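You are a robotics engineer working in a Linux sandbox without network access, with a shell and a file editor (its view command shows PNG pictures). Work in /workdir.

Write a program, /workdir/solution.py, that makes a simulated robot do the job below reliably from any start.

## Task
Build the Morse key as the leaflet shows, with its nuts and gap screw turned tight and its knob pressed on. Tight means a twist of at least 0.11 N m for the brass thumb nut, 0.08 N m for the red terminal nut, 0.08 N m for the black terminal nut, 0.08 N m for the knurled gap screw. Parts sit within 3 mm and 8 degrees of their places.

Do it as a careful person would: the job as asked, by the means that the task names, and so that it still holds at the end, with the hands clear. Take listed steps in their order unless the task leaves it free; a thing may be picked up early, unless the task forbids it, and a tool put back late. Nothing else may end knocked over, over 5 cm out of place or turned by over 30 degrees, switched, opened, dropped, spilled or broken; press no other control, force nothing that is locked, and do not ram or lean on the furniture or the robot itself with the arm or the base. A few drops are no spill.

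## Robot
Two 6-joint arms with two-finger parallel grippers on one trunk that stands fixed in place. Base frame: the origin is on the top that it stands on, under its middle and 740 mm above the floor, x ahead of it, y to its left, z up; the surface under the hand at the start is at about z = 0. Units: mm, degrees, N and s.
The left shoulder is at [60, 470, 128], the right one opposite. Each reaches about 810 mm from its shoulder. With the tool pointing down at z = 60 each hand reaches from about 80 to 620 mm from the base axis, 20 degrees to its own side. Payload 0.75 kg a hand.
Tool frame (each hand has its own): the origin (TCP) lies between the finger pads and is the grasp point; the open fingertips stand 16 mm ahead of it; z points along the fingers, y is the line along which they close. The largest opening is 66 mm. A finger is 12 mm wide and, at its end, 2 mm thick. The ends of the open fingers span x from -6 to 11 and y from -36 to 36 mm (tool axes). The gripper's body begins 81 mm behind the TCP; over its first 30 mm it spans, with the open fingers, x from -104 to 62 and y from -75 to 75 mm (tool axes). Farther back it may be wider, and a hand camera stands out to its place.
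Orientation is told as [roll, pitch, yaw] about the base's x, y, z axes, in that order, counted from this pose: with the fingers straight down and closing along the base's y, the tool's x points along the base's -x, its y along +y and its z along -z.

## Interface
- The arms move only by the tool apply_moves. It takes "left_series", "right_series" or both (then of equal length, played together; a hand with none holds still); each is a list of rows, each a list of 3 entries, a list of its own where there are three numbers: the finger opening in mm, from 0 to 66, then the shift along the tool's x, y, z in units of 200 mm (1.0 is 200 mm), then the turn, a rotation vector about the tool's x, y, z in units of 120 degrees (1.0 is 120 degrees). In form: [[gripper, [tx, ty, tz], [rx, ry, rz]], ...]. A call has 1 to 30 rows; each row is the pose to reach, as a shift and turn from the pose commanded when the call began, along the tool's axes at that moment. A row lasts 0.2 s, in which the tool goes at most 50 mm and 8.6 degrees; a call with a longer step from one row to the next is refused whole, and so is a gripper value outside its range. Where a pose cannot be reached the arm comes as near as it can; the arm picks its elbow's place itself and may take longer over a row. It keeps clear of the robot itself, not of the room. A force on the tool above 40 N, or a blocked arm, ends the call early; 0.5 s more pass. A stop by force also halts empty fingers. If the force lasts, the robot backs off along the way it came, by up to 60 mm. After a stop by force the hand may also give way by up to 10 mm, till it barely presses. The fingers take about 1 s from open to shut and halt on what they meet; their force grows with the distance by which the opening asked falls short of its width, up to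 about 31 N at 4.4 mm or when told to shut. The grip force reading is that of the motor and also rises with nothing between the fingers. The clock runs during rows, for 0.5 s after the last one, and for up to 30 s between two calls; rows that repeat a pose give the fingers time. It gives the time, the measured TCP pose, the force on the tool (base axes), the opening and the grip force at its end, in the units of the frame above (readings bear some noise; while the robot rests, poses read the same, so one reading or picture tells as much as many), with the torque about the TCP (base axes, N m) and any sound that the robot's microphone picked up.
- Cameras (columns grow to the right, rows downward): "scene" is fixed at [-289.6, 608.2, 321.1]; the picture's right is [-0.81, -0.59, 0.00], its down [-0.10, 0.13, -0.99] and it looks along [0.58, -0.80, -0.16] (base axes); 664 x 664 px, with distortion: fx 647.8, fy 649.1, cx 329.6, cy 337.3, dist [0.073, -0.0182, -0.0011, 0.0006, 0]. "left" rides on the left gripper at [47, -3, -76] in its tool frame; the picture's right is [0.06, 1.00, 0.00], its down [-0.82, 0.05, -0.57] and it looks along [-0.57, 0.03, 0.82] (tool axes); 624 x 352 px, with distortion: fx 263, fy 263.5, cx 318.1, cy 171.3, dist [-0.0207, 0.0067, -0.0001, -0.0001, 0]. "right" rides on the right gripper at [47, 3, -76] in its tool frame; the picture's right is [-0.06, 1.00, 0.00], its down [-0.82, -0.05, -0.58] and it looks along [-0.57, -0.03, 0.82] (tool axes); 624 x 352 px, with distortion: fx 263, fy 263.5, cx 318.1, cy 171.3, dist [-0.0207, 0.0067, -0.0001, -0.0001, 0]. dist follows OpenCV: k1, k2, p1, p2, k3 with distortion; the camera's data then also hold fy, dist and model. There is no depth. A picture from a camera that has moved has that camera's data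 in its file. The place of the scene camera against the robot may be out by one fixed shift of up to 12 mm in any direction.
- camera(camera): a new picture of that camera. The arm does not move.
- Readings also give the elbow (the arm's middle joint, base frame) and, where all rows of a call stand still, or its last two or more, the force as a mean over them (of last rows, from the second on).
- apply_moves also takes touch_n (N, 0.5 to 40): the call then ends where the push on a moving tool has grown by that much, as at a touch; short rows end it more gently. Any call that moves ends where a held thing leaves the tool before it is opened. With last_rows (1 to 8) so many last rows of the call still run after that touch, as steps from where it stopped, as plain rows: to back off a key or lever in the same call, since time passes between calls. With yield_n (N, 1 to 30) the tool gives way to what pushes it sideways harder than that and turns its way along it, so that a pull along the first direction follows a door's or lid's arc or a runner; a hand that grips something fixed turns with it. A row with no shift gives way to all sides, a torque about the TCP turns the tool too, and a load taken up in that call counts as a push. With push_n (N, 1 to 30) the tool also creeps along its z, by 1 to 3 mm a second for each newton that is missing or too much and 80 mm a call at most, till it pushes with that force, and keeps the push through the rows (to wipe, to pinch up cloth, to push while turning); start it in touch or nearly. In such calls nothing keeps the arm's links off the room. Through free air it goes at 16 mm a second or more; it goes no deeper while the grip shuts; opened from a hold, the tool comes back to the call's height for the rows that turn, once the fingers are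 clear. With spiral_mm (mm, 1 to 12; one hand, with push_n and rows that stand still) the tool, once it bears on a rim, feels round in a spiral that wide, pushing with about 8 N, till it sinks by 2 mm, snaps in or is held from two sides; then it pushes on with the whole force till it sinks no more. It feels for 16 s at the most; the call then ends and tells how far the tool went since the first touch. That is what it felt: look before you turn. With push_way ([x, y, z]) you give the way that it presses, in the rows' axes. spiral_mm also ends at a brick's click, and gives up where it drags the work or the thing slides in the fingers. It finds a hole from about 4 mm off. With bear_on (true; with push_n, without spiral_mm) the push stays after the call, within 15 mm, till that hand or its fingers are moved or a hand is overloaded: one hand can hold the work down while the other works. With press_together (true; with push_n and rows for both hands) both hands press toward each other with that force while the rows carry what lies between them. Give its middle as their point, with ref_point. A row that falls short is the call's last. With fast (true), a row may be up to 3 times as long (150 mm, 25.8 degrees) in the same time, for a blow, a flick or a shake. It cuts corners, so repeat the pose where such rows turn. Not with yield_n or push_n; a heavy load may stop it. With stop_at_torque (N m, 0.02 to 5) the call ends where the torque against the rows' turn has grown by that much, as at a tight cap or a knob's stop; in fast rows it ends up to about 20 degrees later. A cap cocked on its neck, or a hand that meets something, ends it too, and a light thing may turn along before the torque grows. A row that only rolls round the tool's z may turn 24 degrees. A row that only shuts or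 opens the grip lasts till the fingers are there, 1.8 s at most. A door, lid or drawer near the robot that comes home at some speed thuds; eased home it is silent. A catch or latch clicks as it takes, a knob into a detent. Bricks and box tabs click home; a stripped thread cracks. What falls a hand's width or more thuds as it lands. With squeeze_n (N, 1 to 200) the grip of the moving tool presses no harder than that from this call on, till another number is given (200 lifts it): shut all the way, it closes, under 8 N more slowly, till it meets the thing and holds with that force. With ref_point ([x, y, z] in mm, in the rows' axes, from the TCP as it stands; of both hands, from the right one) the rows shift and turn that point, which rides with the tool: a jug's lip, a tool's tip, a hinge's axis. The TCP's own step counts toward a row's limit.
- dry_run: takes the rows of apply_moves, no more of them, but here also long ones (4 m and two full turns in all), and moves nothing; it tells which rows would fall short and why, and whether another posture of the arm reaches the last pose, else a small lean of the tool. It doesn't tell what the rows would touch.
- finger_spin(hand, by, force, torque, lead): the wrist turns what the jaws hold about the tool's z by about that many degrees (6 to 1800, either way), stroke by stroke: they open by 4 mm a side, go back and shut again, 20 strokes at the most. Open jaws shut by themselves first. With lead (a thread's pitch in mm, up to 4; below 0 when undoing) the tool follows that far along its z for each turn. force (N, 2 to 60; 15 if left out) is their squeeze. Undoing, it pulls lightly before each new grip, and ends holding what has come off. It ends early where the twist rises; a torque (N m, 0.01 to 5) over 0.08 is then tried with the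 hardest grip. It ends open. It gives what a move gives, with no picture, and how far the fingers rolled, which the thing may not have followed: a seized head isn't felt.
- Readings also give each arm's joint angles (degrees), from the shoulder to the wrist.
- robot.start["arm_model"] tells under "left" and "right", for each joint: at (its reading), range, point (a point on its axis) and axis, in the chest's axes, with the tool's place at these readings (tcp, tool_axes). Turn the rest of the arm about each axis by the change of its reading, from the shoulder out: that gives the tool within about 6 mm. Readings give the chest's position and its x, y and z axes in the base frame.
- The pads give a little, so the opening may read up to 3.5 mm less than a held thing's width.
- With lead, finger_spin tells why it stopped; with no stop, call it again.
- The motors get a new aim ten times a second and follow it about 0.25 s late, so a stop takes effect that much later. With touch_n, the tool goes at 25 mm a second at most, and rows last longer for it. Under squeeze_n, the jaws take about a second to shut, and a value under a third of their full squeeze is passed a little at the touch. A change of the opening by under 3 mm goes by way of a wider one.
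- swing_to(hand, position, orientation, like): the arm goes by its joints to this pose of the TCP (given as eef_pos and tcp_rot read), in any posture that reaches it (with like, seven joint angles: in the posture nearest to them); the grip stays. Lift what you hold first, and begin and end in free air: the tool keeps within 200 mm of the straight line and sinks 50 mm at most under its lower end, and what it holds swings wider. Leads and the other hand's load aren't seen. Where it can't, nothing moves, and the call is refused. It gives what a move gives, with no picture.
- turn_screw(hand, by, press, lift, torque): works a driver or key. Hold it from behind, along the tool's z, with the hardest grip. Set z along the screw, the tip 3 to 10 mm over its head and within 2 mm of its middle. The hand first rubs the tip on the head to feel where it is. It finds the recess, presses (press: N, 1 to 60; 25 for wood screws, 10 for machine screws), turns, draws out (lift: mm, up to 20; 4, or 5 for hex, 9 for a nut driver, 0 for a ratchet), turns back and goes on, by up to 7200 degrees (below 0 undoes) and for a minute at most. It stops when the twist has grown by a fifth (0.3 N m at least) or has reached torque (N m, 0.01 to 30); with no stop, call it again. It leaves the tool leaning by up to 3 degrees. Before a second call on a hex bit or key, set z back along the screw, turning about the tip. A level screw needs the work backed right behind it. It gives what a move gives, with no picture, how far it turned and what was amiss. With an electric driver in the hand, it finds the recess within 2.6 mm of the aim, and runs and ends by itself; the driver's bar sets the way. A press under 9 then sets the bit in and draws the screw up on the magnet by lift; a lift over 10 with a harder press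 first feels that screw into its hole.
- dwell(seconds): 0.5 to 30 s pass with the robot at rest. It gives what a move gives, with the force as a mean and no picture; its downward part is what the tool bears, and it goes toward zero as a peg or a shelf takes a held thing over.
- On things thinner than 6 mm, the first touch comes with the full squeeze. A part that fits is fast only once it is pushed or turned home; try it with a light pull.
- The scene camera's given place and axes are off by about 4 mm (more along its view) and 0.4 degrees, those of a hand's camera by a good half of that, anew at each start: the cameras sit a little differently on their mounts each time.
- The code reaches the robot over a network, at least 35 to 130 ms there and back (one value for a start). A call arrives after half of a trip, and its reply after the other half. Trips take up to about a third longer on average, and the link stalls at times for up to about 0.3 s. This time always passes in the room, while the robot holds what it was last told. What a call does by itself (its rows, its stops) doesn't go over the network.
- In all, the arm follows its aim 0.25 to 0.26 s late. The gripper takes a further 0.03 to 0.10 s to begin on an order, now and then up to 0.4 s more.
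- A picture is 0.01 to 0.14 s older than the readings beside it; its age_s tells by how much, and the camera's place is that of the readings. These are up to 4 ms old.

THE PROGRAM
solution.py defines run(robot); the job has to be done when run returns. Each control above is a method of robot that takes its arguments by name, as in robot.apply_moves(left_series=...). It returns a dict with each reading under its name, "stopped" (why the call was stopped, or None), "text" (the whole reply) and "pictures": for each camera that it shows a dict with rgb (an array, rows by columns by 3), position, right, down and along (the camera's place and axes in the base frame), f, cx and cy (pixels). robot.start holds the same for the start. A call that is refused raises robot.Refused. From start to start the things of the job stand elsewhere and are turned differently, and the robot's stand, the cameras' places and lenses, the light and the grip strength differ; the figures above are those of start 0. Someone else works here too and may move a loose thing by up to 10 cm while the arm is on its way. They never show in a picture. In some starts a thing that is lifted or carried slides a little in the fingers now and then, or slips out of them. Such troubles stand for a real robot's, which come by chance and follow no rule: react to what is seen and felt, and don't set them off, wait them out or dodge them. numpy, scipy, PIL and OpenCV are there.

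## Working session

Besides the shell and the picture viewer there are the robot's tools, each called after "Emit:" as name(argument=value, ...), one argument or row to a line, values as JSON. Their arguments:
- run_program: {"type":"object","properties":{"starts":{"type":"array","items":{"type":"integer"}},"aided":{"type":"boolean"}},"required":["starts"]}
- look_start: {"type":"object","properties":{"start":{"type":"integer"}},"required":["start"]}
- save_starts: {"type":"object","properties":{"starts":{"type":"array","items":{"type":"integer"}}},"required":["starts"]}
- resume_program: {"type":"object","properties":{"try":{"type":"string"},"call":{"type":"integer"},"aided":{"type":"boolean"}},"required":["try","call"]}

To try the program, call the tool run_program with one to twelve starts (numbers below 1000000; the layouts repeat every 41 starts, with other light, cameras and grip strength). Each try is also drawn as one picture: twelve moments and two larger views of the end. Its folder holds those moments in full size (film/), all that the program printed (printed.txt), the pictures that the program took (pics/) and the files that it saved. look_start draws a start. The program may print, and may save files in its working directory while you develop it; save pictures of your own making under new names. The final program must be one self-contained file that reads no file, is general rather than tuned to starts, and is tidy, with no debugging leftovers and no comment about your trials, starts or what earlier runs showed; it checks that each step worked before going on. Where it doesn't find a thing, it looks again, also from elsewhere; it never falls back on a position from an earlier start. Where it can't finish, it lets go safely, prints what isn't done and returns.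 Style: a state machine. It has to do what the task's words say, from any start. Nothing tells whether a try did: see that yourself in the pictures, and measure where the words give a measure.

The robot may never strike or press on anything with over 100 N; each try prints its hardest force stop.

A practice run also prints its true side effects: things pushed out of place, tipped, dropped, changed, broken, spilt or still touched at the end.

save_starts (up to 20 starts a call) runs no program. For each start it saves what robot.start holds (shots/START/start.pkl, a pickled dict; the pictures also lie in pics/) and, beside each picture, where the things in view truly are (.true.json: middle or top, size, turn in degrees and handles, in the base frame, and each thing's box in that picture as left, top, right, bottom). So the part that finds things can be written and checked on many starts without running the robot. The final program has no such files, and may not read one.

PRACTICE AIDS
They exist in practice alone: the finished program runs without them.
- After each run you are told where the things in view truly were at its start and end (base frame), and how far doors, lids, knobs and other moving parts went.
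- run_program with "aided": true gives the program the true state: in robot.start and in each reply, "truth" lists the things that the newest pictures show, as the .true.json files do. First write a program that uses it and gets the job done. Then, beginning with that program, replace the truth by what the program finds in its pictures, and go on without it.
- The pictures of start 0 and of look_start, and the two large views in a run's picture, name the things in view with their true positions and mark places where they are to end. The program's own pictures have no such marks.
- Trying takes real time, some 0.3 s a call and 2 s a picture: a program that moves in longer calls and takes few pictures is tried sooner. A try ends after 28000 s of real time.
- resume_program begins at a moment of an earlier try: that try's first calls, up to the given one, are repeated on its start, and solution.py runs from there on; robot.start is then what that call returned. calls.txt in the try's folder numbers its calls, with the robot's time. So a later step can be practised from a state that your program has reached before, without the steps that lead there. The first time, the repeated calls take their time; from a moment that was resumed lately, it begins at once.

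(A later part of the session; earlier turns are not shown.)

```bash
cd /workdir; cat src/30_sight.py src/35_fit.py src/37_chart.py src/38_rest.py
```

```text
# ------------------------------------------------------------------ seeing

class Picture:
    """One picture of a hand camera. Points are in the camera's frame: right, down, along."""

    def __init__(self, shot, balance=(1.0, 1.0, 1.0)):
        self.rgb = cv2.GaussianBlur(shot["rgb"].astype(np.float32), (0, 0), 0.6) * np.float32(balance)
        self.focus = np.array([shot["f"], shot.get("fy", shot["f"])])
        self.centre = np.array([shot["cx"], shot["cy"]])
        self.dist = np.array(shot.get("dist", np.zeros(5)), float)
        self.size = np.array(self.rgb.shape[1::-1])

    @cached_property
    def shows(self):
        """For each pixel and stuff, from 0 to 1: the chance that it shows that stuff."""
        like = np.exp(likeness(self.rgb))
        like[..., BLACK] += like[..., FINGER]
        like[..., FINGER] = like[..., BLACK]
        return like / (like[..., :FINGER].sum(axis=2, keepdims=True) + 0.3)

    @cached_property
    def odd(self):
        """For each pixel, from 0 to 1: how much a dull colour differs from the colours around it."""
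        around = cv2.medianBlur(np.uint8(self.rgb.clip(0, 255)), 41).astype(np.float32)
        differs = np.linalg.norm((tone(self.rgb) - tone(around))[..., 1:], axis=2)
        return np.clip(differs / 0.018 - 0.3, 0, 1) * (1 - self.shows[..., [BRASS, RED, WOOD]].sum(axis=2))

    def distort(self, flat):
        k1, k2, p1, p2, k3 = self.dist
        x, y = flat[..., 0], flat[..., 1]
        rr = np.minimum(x * x + y * y, 4.0)
        gain = 1 + rr * (k1 + rr * (k2 + rr * k3))
        return np.stack([x * gain + 2 * p1 * x * y + p2 * (rr + 2 * x * x),
                         y * gain + 2 * p2 * x * y + p1 * (rr + 2 * y * y)], axis=-1)

    def pixels(self, points):
        points = np.asarray(points, float)
        return self.distort(points[..., :2] / np.maximum(points[..., 2:], 1.0)) * self.focus + self.centre

    def rays(self, pixels):
        goal = (np.asarray(pixels, float) - self.centre) / self.focus
        flat = goal.copy()
        for _ in range(3):
            flat += goal - self.distort(flat)
        return np.concatenate([flat, np.ones_like(flat[..., :1])], axis=-1)

    def holds(self, pixels, margin=3):
        return np.all((pixels >= margin) & (pixels <= self.size - 1 - margin), axis=-1)

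    def silhouette(self, bodies, grow=0, without=None):
        """The pixels that these (shape, pose) pairs cover."""
        mask = np.zeros(self.rgb.shape[:2], np.uint8)
        for shape, at in bodies:
            for solid in shape.solids:
                points = carry(at, solid.points)
                if solid is not without and points[:, 2].max() > 20:
                    cv2.fillConvexPoly(mask, cv2.convexHull(np.int32(16 * self.pixels(points).clip(-4000, 4000))), 1, shift=4)
        return cv2.dilate(mask, np.ones((2 * grow + 1, 2 * grow + 1))) > 0

    def sample(self, pixels):
        """Colours at a table of pixel positions."""
        return cv2.remap(self.rgb, pixels.astype(np.float32), None, cv2.INTER_LINEAR, borderMode=cv2.BORDER_REPLICATE)


def tone(rgb):
    """Log brightness, red over green and yellow over blue."""
    total = rgb.sum(axis=-1) + 20.0
    red, green, blue = rgb[..., 0], rgb[..., 1], rgb[..., 2]
    return np.stack([np.log(total), (red - green) / total, ((red + green) / 2 - blue) / total], axis=-1)


def likeness(rgb):
    """For each colour, the log likelihood that it shows each stuff (last axis)."""
    tones = tone(rgb)
    result = np.full(rgb.shape[:-1] + (MIRROR + 1,), 0.02, np.float32)
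    for stuff, share, middle, spread in PALETTE:
        distance = np.square((tones - np.float32(middle)) / np.float32(spread)).sum(axis=-1)
        result[..., stuff] += share / np.prod(spread) / 15.7 * (1 + distance / 8) ** -5.5
    return np.log(result)


def cast(rays, bodies):
    """For rays from the camera: the depth and number of the first piece that each meets among (shape, pose) pairs."""
    normals = np.vstack([s.planes[:, :3] @ at[:3, :3].T for s, at in bodies])
    offsets = np.concatenate([s.planes[:, 3] - s.planes[:, :3] @ at[:3, :3].T @ at[:3, 3] for s, at in bodies])
    counts = np.concatenate([s.counts for s, _ in bodies])
    firsts = np.cumsum(counts) - counts
    slope = rays.astype(np.float32) @ normals.T.astype(np.float32)
    slope[slope == 0] = 1e-9
    depth = -offsets.astype(np.float32) / slope
    enter = np.maximum.reduceat(np.where(slope < 0, depth, 0), firsts, axis=1)
    leave = np.minimum.reduceat(np.where(slope > 0, depth, 1e9), firsts, axis=1)
    enter[enter >= leave] = 1e9
    piece = enter.argmin(axis=1)
    return enter[np.arange(len(rays)), piece], piece


class Outline:
    """Points along the visible edges of a shape, with their outward normals and the stuffs on both sides."""

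    def __init__(self, picture, shape, at, others, step=3.0):
        corners = carry(at, shape.points)
        spots = picture.pixels(corners)
        first, last = shape.ends.T
        facing = np.einsum("esk,ek->es", shape.sides, inv(at)[:3, 3] - shape.points[first]) > 0
        rim = facing[:, 0] != facing[:, 1]
        edges = np.flatnonzero((rim | (facing[:, 0] & shape.sharp)) & (np.maximum(corners[first, 2], corners[last, 2]) > 30))
        span = np.minimum(np.linalg.norm(spots[first[edges]] - spots[last[edges]], axis=1), 900)
        counts = np.ceil(span / step).astype(int) * (span > 0.3)
        edge = np.repeat(edges, counts)
        share = (np.arange(len(edge)) - np.repeat(np.cumsum(counts) - counts, counts) + 0.5) / np.repeat(counts, counts)
        weight = np.repeat(span / np.maximum(counts, 1), counts) / step
        way = corners[last[edge]] - corners[first[edge]]
        seen = corners[first[edge]] + share[:, None] * way
        pixels = picture.pixels(seen)
        keep = picture.holds(pixels) & (seen[:, 2] > 30)
        edge, share, weight, way, seen, pixels = (v[keep] for v in (edge, share, weight, way, seen, pixels))
        normal = unit(picture.pixels(seen + 0.1 * unit(way)) - pixels)[:, ::-1] * [1, -1]
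        inward = picture.pixels(seen + 0.1 * unit(carry(at, shape.middles)[shape.owner[edge]] - seen)) - pixels
        normal *= -np.sign(np.sum(normal * inward, axis=1, keepdims=True))
        bodies = [(shape, at)] + list(others)
        stuffs = np.concatenate([s.stuff for s, _ in bodies])
        depth, piece = cast(picture.rays(np.vstack([pixels - 0.7 * normal, pixels + 2.0 * normal])), bodies)
        stuff = np.where(depth < 1e8, stuffs[piece], -1).reshape(2, -1)
        depth, piece = depth.reshape(2, -1), piece.reshape(2, -1)
        slack = 1.5 + 0.025 * seen[:, 2]
        keep = (piece[0] == shape.owner[edge]) & (depth[1] > seen[:, 2] - slack)
        keep &= ~rim[edge] | (stuff[0] != stuff[1]) | (depth[1] > seen[:, 2] + 2 * slack)
        self.points = carry(inv(at), seen[keep])
        self.edge, self.share, self.weight = edge[keep], share[keep], weight[keep]
        self.pixels, self.normal = pixels[keep], normal[keep]
        self.inner, self.outer = stuff[0, keep], np.where(stuff[1] == MIRROR, -1, stuff[1])[keep]
        self.faint = (self.inner == self.outer) | np.isin(self.inner, (HOLE, MIRROR)) | ((self.inner == BLACK) & (self.outer == FINGER))

    def __len__(self):
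        return len(self.points)

    def search(self, picture, reach):
        """Move along each normal to the edge that fits best; gives its distance (pixels) and how good it is."""
        steps = np.arange(-reach - 3, reach + 4)
        strip = picture.sample(self.pixels[:, None] + steps[None, :, None] * self.normal[:, None])
        rows = np.arange(len(self))
        change = np.linalg.norm(strip[:, 2:] - strip[:, :-2], axis=2)
        level = np.sqrt(np.linalg.norm(strip[:, 2:] + strip[:, :-2], axis=2) + 30)
        middle, before, after = change[:, 2:-2], change[:, 1:-3], change[:, 3:-1]
        strength = (change / level)[:, 2:-2]
        like = likeness(strip)
        inner = like[rows, :, self.inner]
        rivals = np.where(np.arange(MIRROR + 1) == self.inner[:, None, None], -9, like)[:, :, :FINGER].max(axis=2)
        outer = np.where((self.outer >= 0)[:, None], like[rows, :, self.outer], rivals)
        vote = np.tanh((inner - outer) / 3)
        inside, outside = (vote[:, :-6] + vote[:, 1:-5]) / 2, (vote[:, 5:-1] + vote[:, 6:]) / 2
        match = np.clip((inside - outside) / 1.5, 0.0, 1.0)
        own = np.tanh(np.clip(inner - like.max(axis=2) + 4, 0, 4) / 2)
        own[self.inner == MIRROR] = 0.8
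        match = np.where(self.faint[:, None], 0.5 * own[:, 5:-1], match)
        worth = strength ** 2 / (strength ** 2 + 0.5) * match * ((middle >= before) & (middle > after))
        best = np.argmax(worth * np.exp(-0.5 * (steps[3:-3] / (0.7 * reach)) ** 2), axis=1)
        low, top, high = before[rows, best], middle[rows, best], after[rows, best]
        fine = np.clip((high - low) / (2 * np.maximum(2 * top - low - high, 1e-3)), -0.5, 0.5)
        return steps[3:-3][best] + fine, worth[rows, best]


class Fit:
    """The pose of a shape in a picture, found by drawing its outline to the edges, starting from an uncertain guess."""

    FLOOR = spread_of([0.08, 0.08, 0.25, 0.08, 0.08, 0.05])

    def __init__(self, picture, shape, guess, spread, others=(), used=None):
        self.picture, self.shape, self.others, self.used = picture, shape, others, used
        self.at, self.spread, self.quality, self.length, self.score = guess, spread, 0.0, 0.0, -99.0
        self.information, self.pull = np.zeros((6, 6)), np.zeros(6)
        outline = Outline(picture, shape, guess, others, 4.0)
        if len(outline) < 6:
            return
        slope = self.slopes(outline)
        doubt = 2.5 * np.sqrt(np.percentile(np.sum(slope @ spread * slope, axis=1), 80))
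        if doubt > 7:
            self.slide(outline, int(min(doubt, 48)))
        for reach in (12, 8, 5, 3, 3) if doubt > 16 else (7, 5, 3, 3) if doubt > 4 else (4, 3, 3):
            self.refine(guess, spread, reach)

    def slopes(self, outline):
        """How far each point of the outline moves along its normal as the pose changes."""
        points = carry(self.at, outline.points)
        normal = outline.normal * self.picture.focus
        shift = np.column_stack([normal / points[:, 2:], -np.sum(normal * points[:, :2], axis=1) / points[:, 2] ** 2])
        return np.hstack([shift, np.radians(np.cross(points - self.at[:3, 3], shift))])

    def slide(self, outline, reach):
        """Shift the whole outline across the picture to where its inside has the right colours and its outside has not."""
        keep = ~outline.faint
        if not keep.any():
            return
        steps = np.arange(-reach, reach + 1, 1 + reach // 20)
        shifts = np.stack(np.meshgrid(steps, steps), axis=-1).reshape(-1, 2)
        weight = outline.weight[keep] * np.where(outline.inner[keep] == BLACK, 1, 2)
        score = -0.02 * weight.sum() * np.sum(np.square(shifts / reach), axis=1)
        for side in (-2, 2):
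            spots = np.round(outline.pixels[keep] + side * outline.normal[keep]).astype(int) + shifts[:, None]
            spots = np.clip(spots, 0, self.picture.size - 1)
            score -= side * self.picture.shows[spots[..., 1], spots[..., 0], outline.inner[keep]] @ weight
        middle = outline.pixels.mean(axis=0)
        rays = unit(self.picture.rays([middle, middle + shifts[score.argmax()]]))
        moved = pose(axes=swing(*rays)) @ self.at
        slope = self.slopes(outline)
        gain = np.linalg.solve(slope.T @ slope / len(slope) + np.linalg.inv(self.spread), slope.T @ slope / len(slope))
        self.at = nudged(self.at, gain @ offset(self.at, moved))

    def refine(self, guess, spread, reach):
        outline = Outline(self.picture, self.shape, self.at, self.others, 2.5)
        if len(outline) < 6:
            self.quality = 0.0
            return
        distance, worth = outline.search(self.picture, reach)
        share = outline.weight * (1.0 if self.used is None else self.used(outline.points))
        edges = outline.pixels + outline.normal * distance[:, None]
        prior = np.linalg.inv(spread)
        for _ in range(5):
            miss = np.sum((self.picture.pixels(carry(self.at, outline.points)) - edges) * outline.normal, axis=1)
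            weight = worth * share / (1 + (3 * miss / reach) ** 2) ** 2
            slope = self.slopes(outline)
            information = slope.T @ (slope * weight[:, None])
            step = -np.linalg.solve(information + prior, slope.T @ (weight * miss) + prior @ offset(guess, self.at))
            self.at = nudged(self.at, step)
        damping = np.linalg.inv(np.eye(6) + information @ turned_spread(self.FLOOR, swing(UP, unit(self.at[:3, 3]))))
        self.information = damping @ information
        self.pull = damping @ (-slope.T @ (weight * miss) - information @ step)
        self.spread = np.linalg.inv(self.information + prior)
        self.outline, self.length = outline, 2.5 * share.sum()
        self.quality = weight.sum() / max(share.sum(), 1e-6)
        self.score = np.where(outline.faint, 2 * (weight - 0.06 * share), weight - 0.3 * share).sum()


class View:
    """A picture with the true pose of its camera and the fingers that stand in it. Poses are in the robot's frame."""

    def __init__(self, picture, camera, fingers):
        self.picture, self.camera, self.fingers = picture, camera, fingers

    def framed(self, bodies):
        return [(shape, inv(self.camera) @ at) for shape, at in bodies]

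    def fit(self, shape, guess, spread, others=()):
        back = inv(self.camera)
        fit = Fit(self.picture, shape, back @ guess, turned_spread(spread, back), self.fingers + self.framed(others))
        fit.place, fit.doubt = self.camera @ fit.at, turned_spread(fit.spread, self.camera)
        return fit

    def pixels(self, points):
        return self.picture.pixels(carry(inv(self.camera), points))

    def sample(self, table, points):
        """The values that a table of the picture's size has where these points are seen; 0 outside."""
        return cv2.remap(np.float32(table), np.float32(self.pixels(points).clip(-9, 9999)), None, cv2.INTER_LINEAR)

    def cover(self, bodies, grow=0, without=None):
        return self.picture.silhouette(self.framed(bodies), grow, without)

    @cached_property
    def clear(self):
        """The pixels that the gripper leaves free."""
        clear = ~self.picture.silhouette(self.fingers, 5)
        clear[int(0.85 * len(clear)):] = False
        return clear


# ------------------------------------------------------------------ the table from above

CELL = 2.0
TABLE_AREA = (10, -540), (690, 540)


def patch(size, yaw=0.0):
    """A round or oblong patch as a table of cells."""
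    span = int(np.hypot(*size) / 2 / CELL) + 1
    along, across = np.abs(np.tensordot(turn([0, 0, -yaw])[:2, :2], np.mgrid[-span:span + 1, -span:span + 1] * CELL, 1))
    outside = np.hypot(along, across) - size[0] / 2 if size[0] == size[1] else np.maximum(along - size[0] / 2, across - size[1] / 2)
    return np.float32(np.clip(0.5 - outside / CELL, 0, 1))


def covers(kind, at, place, margin):
    """Whether a part at this level pose stands on that place, seen from above."""
    return bool(np.all(np.abs(carry(inv(at), place)[:2]) < np.array(kind.size) / 2 + margin))


class Grid:
    """A rectangle of the table in square cells, in which parts are sought."""

    def __init__(self, low, high):
        self.low = np.array(low[:2], float)
        self.count = np.round((np.array(high[:2]) - self.low) / CELL).astype(int)
        self.places = np.float32(np.moveaxis(np.indices(self.count), 0, -1) * CELL + self.low)

    def cells(self, points):
        cells = np.clip(np.round((np.asarray(points)[..., :2] - self.low) / CELL), 0, self.count - 1).astype(int)
        return cells[..., 0], cells[..., 1]

    def blend(self, views, tables, height):
        """The mean of what the views' tables hold at this height, and where any of them sees."""
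        points = np.dstack([self.places, np.full(self.count, height, np.float32)])
        sums = 0
        for view, table in zip(views, tables):
            weight = (300 ** 2 / np.square(points - view.camera[:3, 3]).sum(axis=2)) ** 2
            sums = sums + weight[..., None] * view.sample(np.dstack([table, np.ones_like(view.clear)]) * view.clear[..., None], points)
        return np.float32(sums[..., :-1] / np.maximum(sums[..., -1:], 1e-6)), sums[..., -1] > 0.02

    @staticmethod
    def evidence(view, kind, known):
        """For each pixel: the chance that it shows such a part, and that it shows what such a part may stand on."""
        shows = view.picture.shows
        if kind is plate:
            return np.dstack([shows[..., [BLACK, BRASS, RED]].sum(axis=2), shows[..., GREEN]])
        own = shows[..., kind.stuff]
        if kind.stuff in (STEEL, BLUE):
            own = np.maximum(own, 0.6 * view.picture.odd)
        key = view.cover(known, 1)
        taken = view.cover(known, 2, without=None if kind.stuff == BLACK else PLATE)
        return np.dstack([own * ~taken, np.maximum(shows[..., GREEN] + shows[..., TABLE], key)])

    def find(self, views, kind, known=(), count=6):
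        """The likeliest places of such a part, apart from the known things, as (score, level pose of its patch)."""
        height = BOARD_TOP / 2 + kind.stand + kind.level
        shown, seen = self.blend(views, [self.evidence(view, kind, known) for view in views], height)
        layers = np.float32(np.dstack([shown, np.ones(self.count)]) * seen[..., None])
        yaws, scores = np.arange(0, 1 if kind.round else 180, 6), []
        for yaw in yaws:
            patches = [patch(np.add(kind.size, more), yaw) for more in (-2, 4, 12, 32)]
            inner, close, rim, far = (cv2.filter2D(layers, -1, kernel, borderType=cv2.BORDER_CONSTANT) for kernel in patches)
            rim, far = rim - close, far - rim
            score = inner[..., 0] / np.maximum(inner[..., 2], 0.7 * patches[0].sum()) - 1.5 * rim[..., 0] / (rim[..., 2] + 1)
            scores.append(score * np.clip(2.5 * far[..., 1] / (far[..., 2] + 1) - 0.25, 0, 1))
        scores, yaws = np.max(scores, axis=0), yaws[np.argmax(scores, axis=0)]
        found = []
        while len(found) < count and scores.max() > 0.12:
            cell = np.unravel_index(scores.argmax(), scores.shape)
            found.append((float(scores[cell]), level_pose([*self.places[cell], height], yaws[cell])))
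            scores[np.linalg.norm(self.places - self.places[cell], axis=2) < 0.55 * kind.size[0] + 8] = 0
        return found


def share_out(found, needed):
    """Let the surest sightings claim their places; a sighting on a place that another part claims counts less."""
    claims = []
    for score, kind, at in sorted(((score + kind.size[0] / 400, kind, at) for kind in found for score, at in found[kind]), key=lambda s: -s[0]):
        free = not any(covers(other, there, at[:3, 3], 5) for other, there in claims)
        if free and sum(other is kind for other, _ in claims) < needed[kind]:
            claims.append((kind, at))
    return {kind: sorted(((score - 0.5 * any(covers(other, there, at[:3, 3], 5) for other, there in claims if there is not at), at)
                          for score, at in found[kind]), key=lambda s: -s[0]) for kind in found}


def morphed(table, operation, radius):
    size = 2 * int(radius / CELL) + 1
    return cv2.morphologyEx(np.float32(table), operation, cv2.getStructuringElement(cv2.MORPH_ELLIPSE, (size, size)))


def depth_in(mask):
    return CELL * cv2.distanceTransform(np.uint8(mask), cv2.DIST_L2, 5)


class Chart(Grid):
    """The table as the survey shows it: the board, mounds for the big things around it, and the small clutter."""

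    def __init__(self, views):
        super().__init__(*TABLE_AREA)
        shown, seen = self.blend(views, [view.picture.shows[..., [GREEN, TABLE]] for view in views], BOARD_TOP)
        _, labels, sizes, _ = cv2.connectedComponentsWithStats(np.uint8(morphed(shown[..., 0] > 0.5, cv2.MORPH_OPEN, 8)))
        board = np.zeros(self.count, np.uint8)
        if len(sizes) > 1:
            green = np.argwhere(labels == 1 + sizes[1:, cv2.CC_STAT_AREA].argmax())[:, ::-1]
            cv2.fillConvexPoly(board, np.int32(16 * cv2.boxPoints(cv2.minAreaRect(np.float32(green)))), 1, shift=4)
        self.inside = depth_in(board) - depth_in(1 - board) + BOARD_RIM
        self.floor = np.float32(BOARD_TOP * (self.inside > 0))
        self.clutter = np.zeros(self.count, np.float32)
        self.note_clutter(shown, seen)
        big = morphed((self.clutter > 0.5) & (self.inside < -8), cv2.MORPH_OPEN, 20)
        self.ground = np.maximum(self.floor, np.minimum(1.8 * depth_in(morphed(big, cv2.MORPH_CLOSE, 44)), 160))
        self.reliefs = []

    def note_clutter(self, shown, seen):
        bare = np.where(self.inside > 0, shown[..., 0], shown[..., 1])
        clutter = morphed(seen & (bare < 0.4) & (np.abs(self.inside) > 6), cv2.MORPH_OPEN, 2)
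        self.clutter[seen] = cv2.GaussianBlur(clutter, (0, 0), 1.3)[seen]

    def refresh(self, view, part):
        """Take in what a near view shows around a part."""
        bare = np.maximum(view.picture.shows[..., [GREEN, TABLE]], view.cover([part.body], 4)[..., None])
        shown, seen = self.blend([view], [bare], self.floor[self.cells(part.at[:3, 3])] + 8)
        self.note_clutter(shown, seen & (np.linalg.norm(self.places - part.at[:2, 3], axis=2) < 90))

    def raise_bodies(self, bodies):
        """Work out how high things stand, with these (shape, pose) pairs among them."""
        relief = self.ground.copy()
        for points in sorted((carry(at, solid.points) for shape, at in bodies for solid in shape.solids), key=lambda p: p[:, 2].max()):
            corners = cv2.convexHull(np.int32(16 * (points[:, :2] - self.low)[:, ::-1] / CELL))
            cv2.fillConvexPoly(relief, corners, float(points[:, 2].max()), shift=4)
        self.reliefs = np.array([morphed(np.maximum(relief, self.ground), cv2.MORPH_DILATE, radius) for radius in (0, 4, 10)])

    def depths(self, points):
        """How deep these points dip into things, and into things made wider by 4 and by 10 mm."""
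        rows, columns = self.cells(points)
        return (self.reliefs[:, rows, columns] - points[:, 2]).max(axis=1).clip(0)

    def crowding(self, points):
        """From 0 to 2: how much these points stand among clutter."""
        cells = self.cells(points)
        low = np.clip((self.floor[cells] + 38 - points[:, 2]) / 10, 0, 1)
        return (self.clutter[cells] * low).max() + (self.clutter[cells] * low).sum() / (low.sum() + 1)


# ------------------------------------------------------------------ loose parts

@dataclass
class Part:
    """A loose part with its pose and the covariance of that."""

    kind: Kind
    at: np.ndarray
    doubt: np.ndarray
    score: float = 0.0

    @property
    def body(self):
        return self.kind.shape_at(self.at), self.at

    @property
    def tilt(self):
        return angle_between(self.at[:3, 2], UP)

    @property
    def bottom(self):
        return carry(self.at, self.kind.shape.points)[:, 2].min()

    def seen(self, view, known):
        """The part as this view corrects it."""
        fit = view.fit(*self.body, self.doubt + spread_of([0.5, 0.5, 0.4, 0.1, 0.1, 0.1]), known)
        return Part(self.kind, fit.place, fit.doubt, fit.score)

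    def grounded(self, floor):
        """The part, given that it rests on this floor."""
        gain = self.doubt[2] / (self.doubt[2, 2] + 1)
        return Part(self.kind, nudged(self.at, gain * (floor - self.bottom)), self.doubt - np.outer(gain, self.doubt[2]), self.score)

    def overturned(self):
        """The part standing on its other end."""
        at = pose(self.at[:3, 3], turn([0, 0 if self.tilt > 90 else 180, 0]))
        return Part(self.kind, shifted(at, UP * (self.bottom - carry(at, self.kind.shape.points)[:, 2].min())), self.doubt)


def resting(kind, tilt, yaw, floor, view, spot):
    """The pose of a part at rest on that floor, with its top leaning toward that yaw, that the view shows on that spot."""
    at = pose(axes=turn([0, 0, yaw]) @ turn([0, tilt, 0]))
    at[2, 3] = floor - carry(at, kind.shape.points)[:, 2].min()
    middle = carry(at, [0, 0, kind.level if tilt < 45 else kind.middle if tilt < 135 else kind.level / 3])
    ray = spot - view.camera[:3, 3]
    return shifted(at, view.camera[:3, 3] + ray * (middle[2] - view.camera[2, 3]) / ray[2] - middle)


def identify(view, kind, sighting, chart, known):
    """The way of resting that best explains a sighting as a part of this kind."""
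    spot, inside = sighting[:3, 3], chart.inside[chart.cells(sighting[:3, 3])]
    unsure = abs(inside) < 7
    floor = (BOARD_TOP / 2 if unsure else BOARD_TOP * (inside > 0)) + 0.8 * kind.stand
    parts = []
    for tilt in kind.tilts:
        lying = 0 < tilt < 135
        yaws = range(0, 360, 30) if lying else [0] if kind.round else heading(sighting[:3, 0]) + np.arange(0, kind.period, 180)
        shift, turning = (2, 12 if lying else 0.1) if kind.round else (4, 4)
        doubt = spread_of([shift, shift, 4 if unsure or kind.stand else 1, 1, 1, turning])
        for yaw in yaws:
            part = Part(kind, resting(kind, tilt, yaw, floor, view, spot), doubt).seen(view, known)
            part.score -= 0 if tilt == 0 else 2 if lying else 6
            parts.append(part)
    return max(parts, key=lambda part: part.score)


def roughness(view, part):
    """How much the middle of a standing part's upper face differs from a smooth shading."""
    places = np.mgrid[-4:4:21j, -4:4:21j].reshape(2, -1).T
    places = places[np.linalg.norm(places, axis=1) < 4]
    face = np.column_stack([places, np.full(len(places), part.kind.level if part.tilt < 90 else 0)])
    shade = np.log(view.sample(view.picture.rgb.sum(axis=2), carry(part.at, face)[None])[0] + 30)
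    smooth = np.column_stack([np.ones(len(places)), places, places ** 2, places.prod(axis=1)])
    return np.percentile(np.abs(shade - smooth @ np.linalg.lstsq(smooth, shade, rcond=None)[0]), 96)


def right_way_round(view, part, known):
    """A near view tells on which end a part stands."""
    if 45 < part.tilt < 135 or max(part.kind.tilts) < 135:
        return part
    other = part.overturned().seen(view, known)
    upright, overturned = (part, other) if part.tilt < 90 else (other, part)
    if part.kind is stud:
        return upright if roughness(view, part) > 0.04 else overturned
    return upright if upright.score + (8 if part.kind is thumb_nut else 2) > overturned.score else overturned


def clamped(part, hand):
    """A part in the frame of the hand that has shut on it: the fingers centre it and line it up with their pads."""
    at = inv(hand) @ part.at
    middle = carry(at, [0, 0, part.kind.middle]) * [1, 0, 1]
    along = 2 if part.kind.round else 0
    axes = swing(at[:3, along], at[:3, along] * [1, 0, 1]) @ at[:3, :3]
    doubt = turned_spread(part.doubt, inv(hand)) * np.outer(*[[1, 0, 1, 0, 0, 0]] * 2)
    return Part(part.kind, pose(middle - part.kind.middle * axes[:, 2], axes), doubt + spread_of([0.3, 0.2, 0.3, 0.5, 1.5, 0.3]))
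```

```bash
cd /workdir; cat src/40_chain.py src/45_arm.py src/50_plan.py
```

```text
# ------------------------------------------------------------------ kinematics

class Chain:
    """The nominal kinematics of one arm: waist, shoulder, elbow, forearm roll, wrist pitch, wrist roll."""

    JOINTS = [0, 1, 3, 4, 5, 6]
    FLANGE = turn([0, 90, 0])

    def __init__(self, start, side):
        model = start["arm_model"][side]
        points, angles = np.array(model["point"])[self.JOINTS], np.array(model["at"])[self.JOINTS]
        self.shoulder = points[1] + start["chest position"]
        ahead = np.cross(model["axis"][1], UP)
        ahead *= np.sign(ahead @ (points[4] - points[1]))
        self.upper = turn([0, -angles[1], 0]) @ [(points[2] - points[1]) @ ahead, 0, points[2, 2] - points[1, 2]]
        self.forearm = norm(points[4] - points[2])
        self.length = norm(model["tcp"] - points[4])
        self.limits = np.array(model["range"])[self.JOINTS]

    def forward(self, angles):
        """The elbow, the wrist, the direction of each joint's axis, and the tool's pose."""
        waist = turn([0, 0, angles[0]])
        elbow = self.shoulder + waist @ turn([0, angles[1], 0]) @ self.upper
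        forearm = waist @ turn([0, angles[1] + angles[2] - 90, 0])
        wrist = elbow + self.forearm * forearm[:, 0]
        bent = forearm @ turn([angles[3], 0, 0]) @ turn([0, angles[4], 0])
        tool = pose(wrist + self.length * bent[:, 0], bent @ turn([angles[5], 0, 0]) @ self.FLANGE)
        return elbow, wrist, np.array([UP, waist[:, 1], waist[:, 1], forearm[:, 0], bent[:, 1], bent[:, 0]]), tool

    def tool(self, angles):
        return self.forward(angles)[3]

    def solve(self, tool):
        """The joint angles for a tool pose, with the elbow up; for one too far away, those of the stretched arm."""
        way = tool[:3, 3] - self.length * tool[:3, 2] - self.shoulder
        upper, span = norm(self.upper), min(norm(way), norm(self.upper) + self.forearm)
        rise = heading([norm(way[:2]), way[2]])
        lift, sink = (np.degrees(np.arccos(np.clip((a * a + span * span - b * b) / (2 * a * span), -1, 1)))
                      for a, b in ((upper, self.forearm), (self.forearm, upper)))
        shoulder = heading(self.upper[::2]) - rise - lift
        bent = (turn([0, 0, heading(way)]) @ turn([0, sink - rise, 0])).T @ tool[:3, :3] @ self.FLANGE.T
        return np.array([heading(way), shoulder, sink - rise + 90 - shoulder, heading([-bent[2, 0], bent[1, 0]]),
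                         np.degrees(np.arccos(np.clip(bent[0, 0], -1, 1))), heading([bent[0, 2], bent[0, 1]])])

    def room(self, angles):
        """How many degrees the joints are from their stops and the elbow from being straight."""
        return min((angles - self.limits[:, 0]).min(), (self.limits[:, 1] - angles).min(), angles[2] - 22, angles[4] - 10)

    def slopes(self, angles):
        """The change of the tool's pose for one degree of each joint."""
        elbow, wrist, ways, tool = self.forward(angles)
        levers = tool[:3, 3] - np.array([self.shoulder, self.shoulder, elbow, wrist, wrist, wrist])
        return np.hstack([np.radians(np.cross(ways, levers)), ways]).T

    def loads(self, angles):
        """Roughly the torque of the arm's own weight on each joint (N m)."""
        elbow, wrist, ways, tool = self.forward(angles)
        pivots = np.array([self.shoulder, self.shoulder, elbow, wrist, wrist, wrist])
        weights = [((self.shoulder + elbow) / 2, 7.8, 2), ((elbow + wrist) / 2, 6.9, 3), (wrist + 70 * tool[:3, 2], 7.4, 5)]
        return sum(np.sum(ways * np.cross(place - pivots, -UP * weight / 1000), axis=1) * (np.arange(6) < bearers)
                   for place, weight, bearers in weights)

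    def line(self, start, end, stride, twist=8.0):
        """Joint angles that take the tool along a straight line, in steps of at most stride mm and twist degrees."""
        first, last = self.tool(start), self.tool(end)
        change = offset(first, last)
        count = int(max(norm(change[:3]) / stride, norm(change[3:]) / twist)) + 1
        while True:
            steps, tools = [], [first]
            for share in np.arange(1, count + 1) / count:
                way = unit(first[:3, 2] + share * (last[:3, 2] - first[:3, 2]))
                angles = self.solve(pose(first[:3, 3] + share * change[:3], swing(first[:3, 2], way) @ first[:3, :3]))
                angles[5] = start[5] + share * (end[5] - start[5])
                steps.append(angles)
                tools.append(self.tool(angles))
            excess = max(norm(offset(a, b)[3:]) for a, b in zip(tools, tools[1:])) / twist
            if excess <= 1 or count > 150:
                return steps
            count = int(count * min(excess, 2)) + 1


class Calibration:
    """A Kalman filter over both arms' true kinematics, their cameras' mounts and the place of the key's base."""

    ZEROS, STAND, SAG, MOUNT, LOCAL = slice(0, 6), slice(6, 9), slice(9, 15), slice(15, 21), slice(21, 27)
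    LOCAL_SIGMAS = np.array([0.5, 0.5, 0.5, 0.15, 0.15, 0.15])
    ARM_SIGMAS = np.concatenate([[0.7, 1.0, 1.0, 3.0, 3.0, 3.0], [3.0, 3.0, 3.0], [0.001, 0.2, 0.2, 0.5, 0.5, 0.001],
                                 [1.5, 1.5, 1.5, 0.25, 0.25, 0.25], LOCAL_SIGMAS])
    SLOTS = {"left": np.arange(27), "right": 27 + np.arange(27)}
    KEY = 54 + np.arange(6)

    def __init__(self, chains, mounts):
        self.chains, self.mounts = chains, mounts
        self.state = np.zeros(60)
        self.spread = np.diag(np.concatenate([self.ARM_SIGMAS, self.ARM_SIGMAS, np.ones(6)]) ** 2)
        self.rough_key = None

    def hand(self, side, angles, state=None):
        """Where the hand truly is at these joint readings."""
        own, chain = (self.state if state is None else state)[self.SLOTS[side]], self.chains[side]
        tool = chain.tool(angles + own[self.ZEROS] + own[self.SAG] * chain.loads(angles))
        return nudged(shifted(tool, own[self.STAND]), own[self.LOCAL])

    def angles(self, side, hand):
        """The joint readings at which the hand truly has this pose."""
        own, chain = self.state[self.SLOTS[side]], self.chains[side]
        angles = chain.solve(shifted(nudged(hand, -own[self.LOCAL]), -own[self.STAND])) - own[self.ZEROS]
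        angles[5] = wrap(angles[5])
        return angles - own[self.SAG] * chain.loads(angles - own[self.SAG] * chain.loads(angles))

    def mount(self, side, state=None):
        """The camera's pose in the hand."""
        return nudged(self.mounts[side], (self.state if state is None else state)[self.SLOTS[side]][self.MOUNT])

    def camera(self, side, angles, state=None):
        return self.hand(side, angles, state) @ self.mount(side, state)

    def key(self, state=None):
        return nudged(self.rough_key, (self.state if state is None else state)[self.KEY])

    def place_key(self, rough):
        self.rough_key = rough
        self.state[self.KEY] = 0
        self.spread[self.KEY, :] = self.spread[:, self.KEY] = 0
        self.spread[self.KEY, self.KEY] = np.square([12, 12, 0.01, 0.02, 0.02, 5])

    def loosen_key(self, shift):
        """The base may have slid by about this much."""
        self.spread[self.KEY, self.KEY] += np.square(shift * np.array([1, 1, 0, 0, 0, 0.6]))

    def fade(self, side, travel):
        """What the model leaves unexplained at one posture is forgotten as the joints travel on."""
        local, kept = self.SLOTS[side][self.LOCAL], np.exp(-travel / 60)
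        self.state[local] *= kept
        self.spread[local, :] *= kept
        self.spread[:, local] *= kept
        self.spread[local, local] += (1 - kept ** 2) * self.LOCAL_SIGMAS ** 2

    def slopes(self, side, predict, state):
        at, slopes = predict(state), np.zeros((6, len(state)))
        for slot in np.concatenate([self.SLOTS[side], self.KEY]):
            slopes[:, slot] = offset(at, predict(state + 0.01 * (np.arange(len(state)) == slot))) / 0.01
        return at, slopes

    def expect(self, side, predict):
        """The pose that predict(state) gives, and its covariance."""
        at, slopes = self.slopes(side, predict, self.state)
        return at, slopes @ self.spread @ slopes.T

    def learn(self, side, predict, fit):
        """Take in that predict(state) was seen as this fit."""
        state = self.state
        for _ in range(2):
            at, slopes = self.slopes(side, predict, state)
            gain = self.spread @ slopes.T @ np.linalg.inv(np.eye(6) + fit.information @ slopes @ self.spread @ slopes.T)
            state = self.state + gain @ (fit.information @ (offset(at, fit.at) + slopes @ (state - self.state)) + fit.pull)
        self.state = state
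        self.spread = self.spread - gain @ fit.information @ slopes @ self.spread
        self.spread = (self.spread + self.spread.T) / 2


# ------------------------------------------------------------------ arms

def read_tool(reply, side):
    axes = Rotation.from_euler("xyz", reply[side + "_tcp_rot"], degrees=True).as_matrix() @ DOWN
    return pose(reply[side + "_eef_pos"], axes)


def read_camera(shot):
    axes = Rotation.from_matrix(np.array([shot["right"], shot["down"], shot["along"]]).T).as_matrix()
    return pose(shot["position"], axes)


class Halted(Exception):
    """A move ended before its last row."""


class Arm:
    """Moves one hand to true poses. Each joint trails its aim by an amount that depends on the way it last went."""

    def __init__(self, robot, side, calibration):
        self.robot, self.side, self.calibration = robot, side, calibration
        self.chain = calibration.chains[side]
        self.angles = self.chain.solve(read_tool(robot.start, side))
        self.aim = self.angles.copy()
        self.adrift = False
        self.opening = 66.0
        self.balance = np.ones(3)
        self.heard = []
        self.note(robot.start)

    @property
    def hand(self):
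        return self.calibration.hand(self.side, self.angles)

    @property
    def lead(self):
        """How far the aim lies below the tool."""
        return self.chain.tool(self.angles)[2, 3] - self.chain.tool(self.aim)[2, 3]

    def note(self, reply):
        angles = self.chain.solve(read_tool(reply, self.side))
        self.calibration.fade(self.side, np.abs(angles - self.angles).sum())
        self.angles, self.reply, self.gap = angles, reply, reply[self.side + "_finger_gap"]
        self.heard += [line for line in reply.get("text", "").splitlines() if "heard" in line]
        return reply

    def snap(self):
        return self.robot.camera(camera=self.side)["pictures"][self.side]

    def play(self, aims, rests=0, **options):
        """Send joint aims as rows."""
        aims = list(aims) + [aims[-1]] * rests
        for first in range(0, len(aims), 28):
            start = self.chain.tool(self.aim)
            tools = [self.chain.tool(aim) for aim in aims[first:first + 28]]
            rows = [[self.opening, (step[:3, 3] / 200).tolist(), (turn_vector(step) / 120).tolist()]
                    for step in inv(start) @ np.array(tools)]
            reply = self.note(self.robot.apply_moves(**{self.side + "_series": rows}, **options))
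            if reply["stopped"] or "out of reach" in reply["text"]:
                line = [between(a, b, share) for a, b in zip([start] + tools, tools) for share in np.linspace(0, 1, 21)]
                got = read_tool(reply, self.side)
                on_line = "row's line" in reply["text"]
                self.aim = self.chain.solve(min(line, key=lambda tool: norm(offset(tool, got))) if on_line else got)
                self.adrift = True
                raise Halted(reply["stopped"] or "out of reach")
            self.aim = aims[first:first + 28][-1].copy()

    def path(self, hands):
        """Joint aims along straight lines through true poses."""
        aims = [self.aim]
        for hand in hands:
            aims += self.chain.line(aims[-1], self.calibration.angles(self.side, hand), 45.0)
        return aims

    def move(self, *hands):
        self.play(self.path(hands)[1:], rests=1)

    def lower_to(self, *hands):
        """Arrive with shoulder and elbow both sinking, so that they follow a further descent at once."""
        aims, goal = self.path(hands[:-1]), self.calibration.angles(self.side, hands[-1])
        aims += self.chain.line(aims[-1], goal + [0, -2.5, -2.5, 0, 5, 0], 45.0)
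        self.play(aims[1:] + self.chain.line(aims[-1], goal, 12.0), rests=1)

    def over(self, hand, height):
        """The pose raised to that height, and drawn toward the shoulder as far as the arm's length asks for."""
        hand = shifted(hand, UP * max(0.0, height - hand[2, 3]))
        inward = unit((self.chain.shoulder - hand[:3, 3]) * [1, 1, 0])
        for _ in range(60):
            if self.calibration.angles(self.side, hand)[2] > 30:
                break
            hand = shifted(hand, 4 * inward)
        return hand

    def rise(self, by):
        """Lift the aim straight up, as far as the arm's length allows."""
        aim = self.calibration.hand(self.side, self.aim)
        self.play(self.chain.line(self.aim, self.calibration.angles(self.side, self.upward(aim, by)), 12.0), rests=1)
        if self.adrift:
            self.resync()

    def upward(self, hand, by):
        straight = shifted(hand, UP * by)
        return straight if self.calibration.angles(self.side, straight)[2] > 20 else self.over(hand, straight[2, 3])

    def miss(self, hand, point):
        """The way from a point of the hand to where it would be if the hand had this pose."""
        return carry(hand, point) - carry(self.hand, point)

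    def slopes(self, point):
        """How a point of the hand moves and the hand turns for one degree of each joint."""
        slopes = self.chain.slopes(self.angles)
        slopes[:3] += np.cross(np.radians(slopes[3:].T), self.hand[:3, :3] @ point).T
        return slopes

    def by_wrist(self, point, change):
        """The turn of the three light wrist joints that shifts a point sideways and yaws the hand as in this change."""
        return np.concatenate([np.zeros(3), np.linalg.solve(self.slopes(point)[np.ix_([0, 1, 5], [3, 4, 5])], change[[0, 1, 5]])])

    def trim(self, hand, point, sink, sideways):
        """Sink by so much and bring a point of the hand toward the place over its goal. The wrist does the fine work."""
        slopes = self.slopes(point)
        miss = sideways * np.concatenate([self.miss(hand, point)[:2], [0], offset(self.hand, hand)[3:]])
        change = self.by_wrist(point, miss)
        if norm((slopes @ change - miss)[2:5]) > 1.5:
            change = np.linalg.solve(slopes, miss)
        change += np.linalg.solve(slopes, [0, 0, -sink, 0, 0, 0])
        self.play(self.chain.line(self.aim, self.aim + change, 5.0))

    def settle(self, hand, point, within, tries=8):
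        """Come down on a pose from above, till the point is within that distance of its goal, seen from above."""
        lead = self.lead
        for _ in range(tries):
            miss = self.miss(hand, point)
            sink = max(0.0, -0.75 * miss[2] - 0.2) if self.lead < lead + 5 else 0.0
            if norm(miss[:2]) < within and sink < 0.6:
                return
            self.trim(hand, point, sink, 0.9)

    def bear_down(self, hand, point, lead):
        """Sink until the point is a little below its goal, or the aim has that lead because something is in the way."""
        for _ in range(12):
            left = 2.0 - self.miss(hand, point)[2]
            if left < 0.5 or self.lead > lead - 1:
                return
            self.trim(hand, point, min(6.0, left + 1, lead + 1 - self.lead), 0.5)

    def stir(self, point, radius):
        """Take a point of the hand once round a level circle."""
        ways = [np.array([np.cos(angle), np.sin(angle), 0, 0, 0, 0]) for angle in np.radians(range(0, 361, 45))]
        self.play([self.aim + self.by_wrist(point, radius * way) for way in ways] + [self.aim])

    def roll(self, to, stride=23.0, **options):
        """Turn the wrist to this angle; tells whether a stop on torque ended that."""
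        posture, count = self.aim[:5], int(abs(to - self.aim[5]) / stride) + 1
        try:
            self.play([np.append(posture, angle) for angle in np.linspace(self.aim[5], to, count + 1)[1:]], **options)
        except Halted as halt:
            if "torque" not in str(halt):
                raise
            self.play([np.append(posture, self.aim[5])])
            return True
        return False

    def resync(self):
        """After a stop the commanded pose is known only roughly: set it anew, in free air."""
        tool = self.chain.tool(self.aim)
        turns = Rotation.from_matrix(tool[:3, :3] @ DOWN).as_euler("xyz", degrees=True)
        self.note(self.robot.swing_to(hand=self.side, position=tool[:3, 3].tolist(), orientation=turns.tolist(),
                                      like=self.reply[self.side + "_joint angles"]))
        self.adrift = False

    def open(self, opening):
        self.opening = float(min(opening, 66))
        self.play([self.aim])

    def shut(self, squeeze):
        self.opening = 0.0
        self.play([self.aim], rests=2, squeeze_n=squeeze)


# ------------------------------------------------------------------ planning

TIP = np.array([0.0, 0.0, 15.6])
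PAD = np.array([3.0, 0.0, 12.0])


@lru_cache(maxsize=None)
def hand_points(gap):
    """Points on the fingers and on the gripper's body in the tool's frame, and the clearance that each should keep."""
    levels = np.array([15.6, 11, 6, 0, -8, -16, -26, -42, -60])
    sections = [np.interp(levels, [-60, -26, 15.6], widths) for widths in ([-27, -16.4, -2], [27, 17.9, 9], [6, 3.9, 0], [22, 15, 2])]
    points = [(x, side * (y + gap / 2), z) for z, back, front, inner, outer in zip(levels, *sections)
              for x in np.linspace(back, front, 4) for y in (inner, outer) for side in (-1, 1)]
    points += [(x, y, -81) for x in (-30, 0, 30, 60) for y in range(-75, 76, 25)]
    points += [(x, y, z) for x, z in ((66, -64), (40, -64), (-60, -100), (-85, -100), (-104, -100)) for y in (-25, 0, 25)]
    points += [(50 * np.cos(a), 50 * np.sin(a), z) for a in np.radians(range(0, 360, 45)) for z in (-160, -220)]
    points = np.array(points, float)
    return points, np.outer(0.5 + 0.1 * (TIP[2] - points[:, 2]), UP)


def outline_of(hand, gap):
    """The points of a hand at this pose, each lowered by its clearance."""
    points, clearance = hand_points(round(gap))
    return carry(hand, points) - clearance


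def lean_of(hand):
    return angle_between(hand[:3, 2], -UP)


def grip_on(kind, spin, pitch):
    """The pose of the hand in the frame of a part that it holds; the fingers close across the part's axis."""
    axes = hand_axes(spin, pitch)
    return pose(UP * (kind.tips + TIP[2] - PAD[2] if abs(pitch) < 45 else kind.middle) - axes @ PAD, axes)


def release_gap(kind):
    return kind.width + 10


class Planner:
    """Chooses arms and poses by their cost: lean, stretch, and nearness to other things."""

    def __init__(self, arms, chart):
        self.arms, self.chart = arms, chart
        self.chance, self.whim = np.random.default_rng(0), 0.0

    def strain(self, arm, hand, gap, crowded=False):
        """The cost of a pose of the hand. After failures some whim is added, so that other ways get their turn."""
        lean = lean_of(hand)
        room = arm.chain.room(arm.calibration.angles(arm.side, hand)) if lean < 58 else -99
        if room < -2:
            return np.inf
        points = outline_of(hand, gap)
        return ((lean / 30) ** 2 + (max(0, 16 - room) / 8) ** 2 + self.chart.depths(points).clip(0, 25) @ [0.8, 0.15, 0.03]
                + (2.5 * self.chart.crowding(points) if crowded else 0) + self.whim * self.chance.random())

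    def vantage(self, arm, spot):
        """A pose from which the hand's camera has a good view of a spot."""
        radial = heading(spot - arm.chain.shoulder)
        options = []
        for aside in (0, -35, 35, -70, 70):
            for pitch in range(0, -41, -8):
                back = (20 + 95 * np.tan(np.radians(-pitch))) * turn([0, 0, radial + aside])[:, 0]
                hand = pose(spot + 110 * UP - back, hand_axes(radial + aside, pitch))
                options.append((self.strain(arm, hand, 66) + (aside / 50) ** 2, hand))
        return min(options, key=lambda option: option[0])[1]

    def seating(self, arm, kind, seat, key, grip):
        """The cost and the turn of the seat with which the arm best puts in a part that it holds by this grip."""
        options = []
        for spin in range(0, 360, kind.period):
            hand = seat @ level_pose((0, 0, 0), spin) @ grip
            facing = (key[:2, 3] - seat[:2, 3]) @ hand[:2, 0] / 100
            options.append((self.strain(arm, hand, release_gap(kind)) + 0.5 * facing, spin))
        cost, spin = min(options)
        return cost + (lean_of(grip) / (8 if kind is knob else 22)) ** 2, spin

    @staticmethod
    def restings(kind, grip):
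        """Ways to let go of a part on a level floor at the origin, as (cost, its pose); laying it down costs more."""
        tilts = [(0.7 * share ** 2, share * kind.steady) for share in (0, 0.5, 1)]
        tilts += [(7 + (more / 15) ** 2, tilt + more) for tilt in kind.tilts[1:2] for more in (0, 12, 22)]
        for cost, tilt in tilts:
            for side in (-1, 1):
                at = pose(axes=turn(side * tilt * unit(grip[:3, 1] * [1, 1, 0])))
                at[2, 3] = -carry(at, kind.shape.points)[:, 2].min()
                if lean_of(at @ grip) < 56:
                    yield cost + (2.5 if kind.steady else 9), at

    def resting_cost(self, kind, grip):
        return min((cost + (lean_of(at @ grip) / 30) ** 2 + max(0, -outline_of(at @ grip, release_gap(kind))[:, 2].min())
                    for cost, at in self.restings(kind, grip)), default=np.inf)

    def picking(self, part, seat, key):
        """The arm, the grip and the opening that bring a part toward its seat at the least cost."""
        kind, spins = part.kind, range(0, 360, min(part.kind.period, 180))
        least = min(self.seating(arm, kind, seat, key, grip_on(kind, 0, pitch))[0] for arm in self.arms for pitch in (0, -12))
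        best = (np.inf, None, None, None)
        for pitch in sorted(range(-180, 180, 6), key=lambda pitch: abs(abs(pitch) - part.tilt)):
            grips = [grip for grip in (grip_on(kind, spin, pitch) for spin in spins) if lean_of(part.at @ grip) < 46]
            for arm in self.arms if grips else ():
                later = min(least, 20) + self.resting_cost(kind, grips[0])
                direct = self.seating(arm, kind, seat, key, grips[0])[0] if kind.round else 0
                for grip in grips:
                    onward = min(later, direct if kind.round else self.seating(arm, kind, seat, key, grip)[0])
                    for margin, penalty in ((17, 0), (10, 0.6)):
                        if onward + penalty + (lean_of(part.at @ grip) / 30) ** 2 < best[0]:
                            cost = onward + penalty + self.strain(arm, part.at @ grip, kind.width + margin, crowded=True)
                            best = min(best, (cost, arm, grip, kind.width + margin), key=lambda plan: plan[0])
        self.direct_limit = min(least, 20)
        return best[1:]

    def worth_seating(self, arm, kind, seat, key, grip):
        """Whether a held part is better put in at once than set down and taken anew."""
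        return self.seating(arm, kind, seat, key, grip)[0] < self.direct_limit + self.resting_cost(kind, grip) + 1

    def free_spots(self, count=6):
        """Level, bare places that both arms reach, as (cost, place)."""
        chart = self.chart
        cost = 6 * morphed(np.maximum(chart.clutter, chart.reliefs[0] > chart.floor), cv2.MORPH_DILATE, 34)
        cost += 6 * (np.abs(chart.inside) < 26) + 0.5 * (chart.inside < 0) + ((170 - np.linalg.norm(chart.places, axis=2)).clip(0) / 25) ** 2
        for arm in self.arms:
            cost += ((np.linalg.norm(chart.places - arm.chain.shoulder[:2], axis=2) - 520).clip(0) / 35) ** 2
        for _ in range(count):
            cell = np.unravel_index(cost.argmin(), cost.shape)
            yield float(cost[cell]), np.append(chart.places[cell], chart.floor[cell])
            cost[np.linalg.norm(chart.places - chart.places[cell], axis=2) < 35] = np.inf

    def setting_down(self, arm, kind, grip):
        """The pose at which a held part is best let go."""
        restings = list(self.restings(kind, grip)) or [(0, inv(grip) @ pose(axes=DOWN))]
        options = [(far + cost, level_pose(spot, yaw) @ at) for far, spot in self.free_spots() for cost, at in restings for yaw in range(0, 360, 30)]
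        return min(options, key=lambda option: option[0] + self.strain(arm, option[1] @ grip, kind.width + 17, crowded=True))[1]
```

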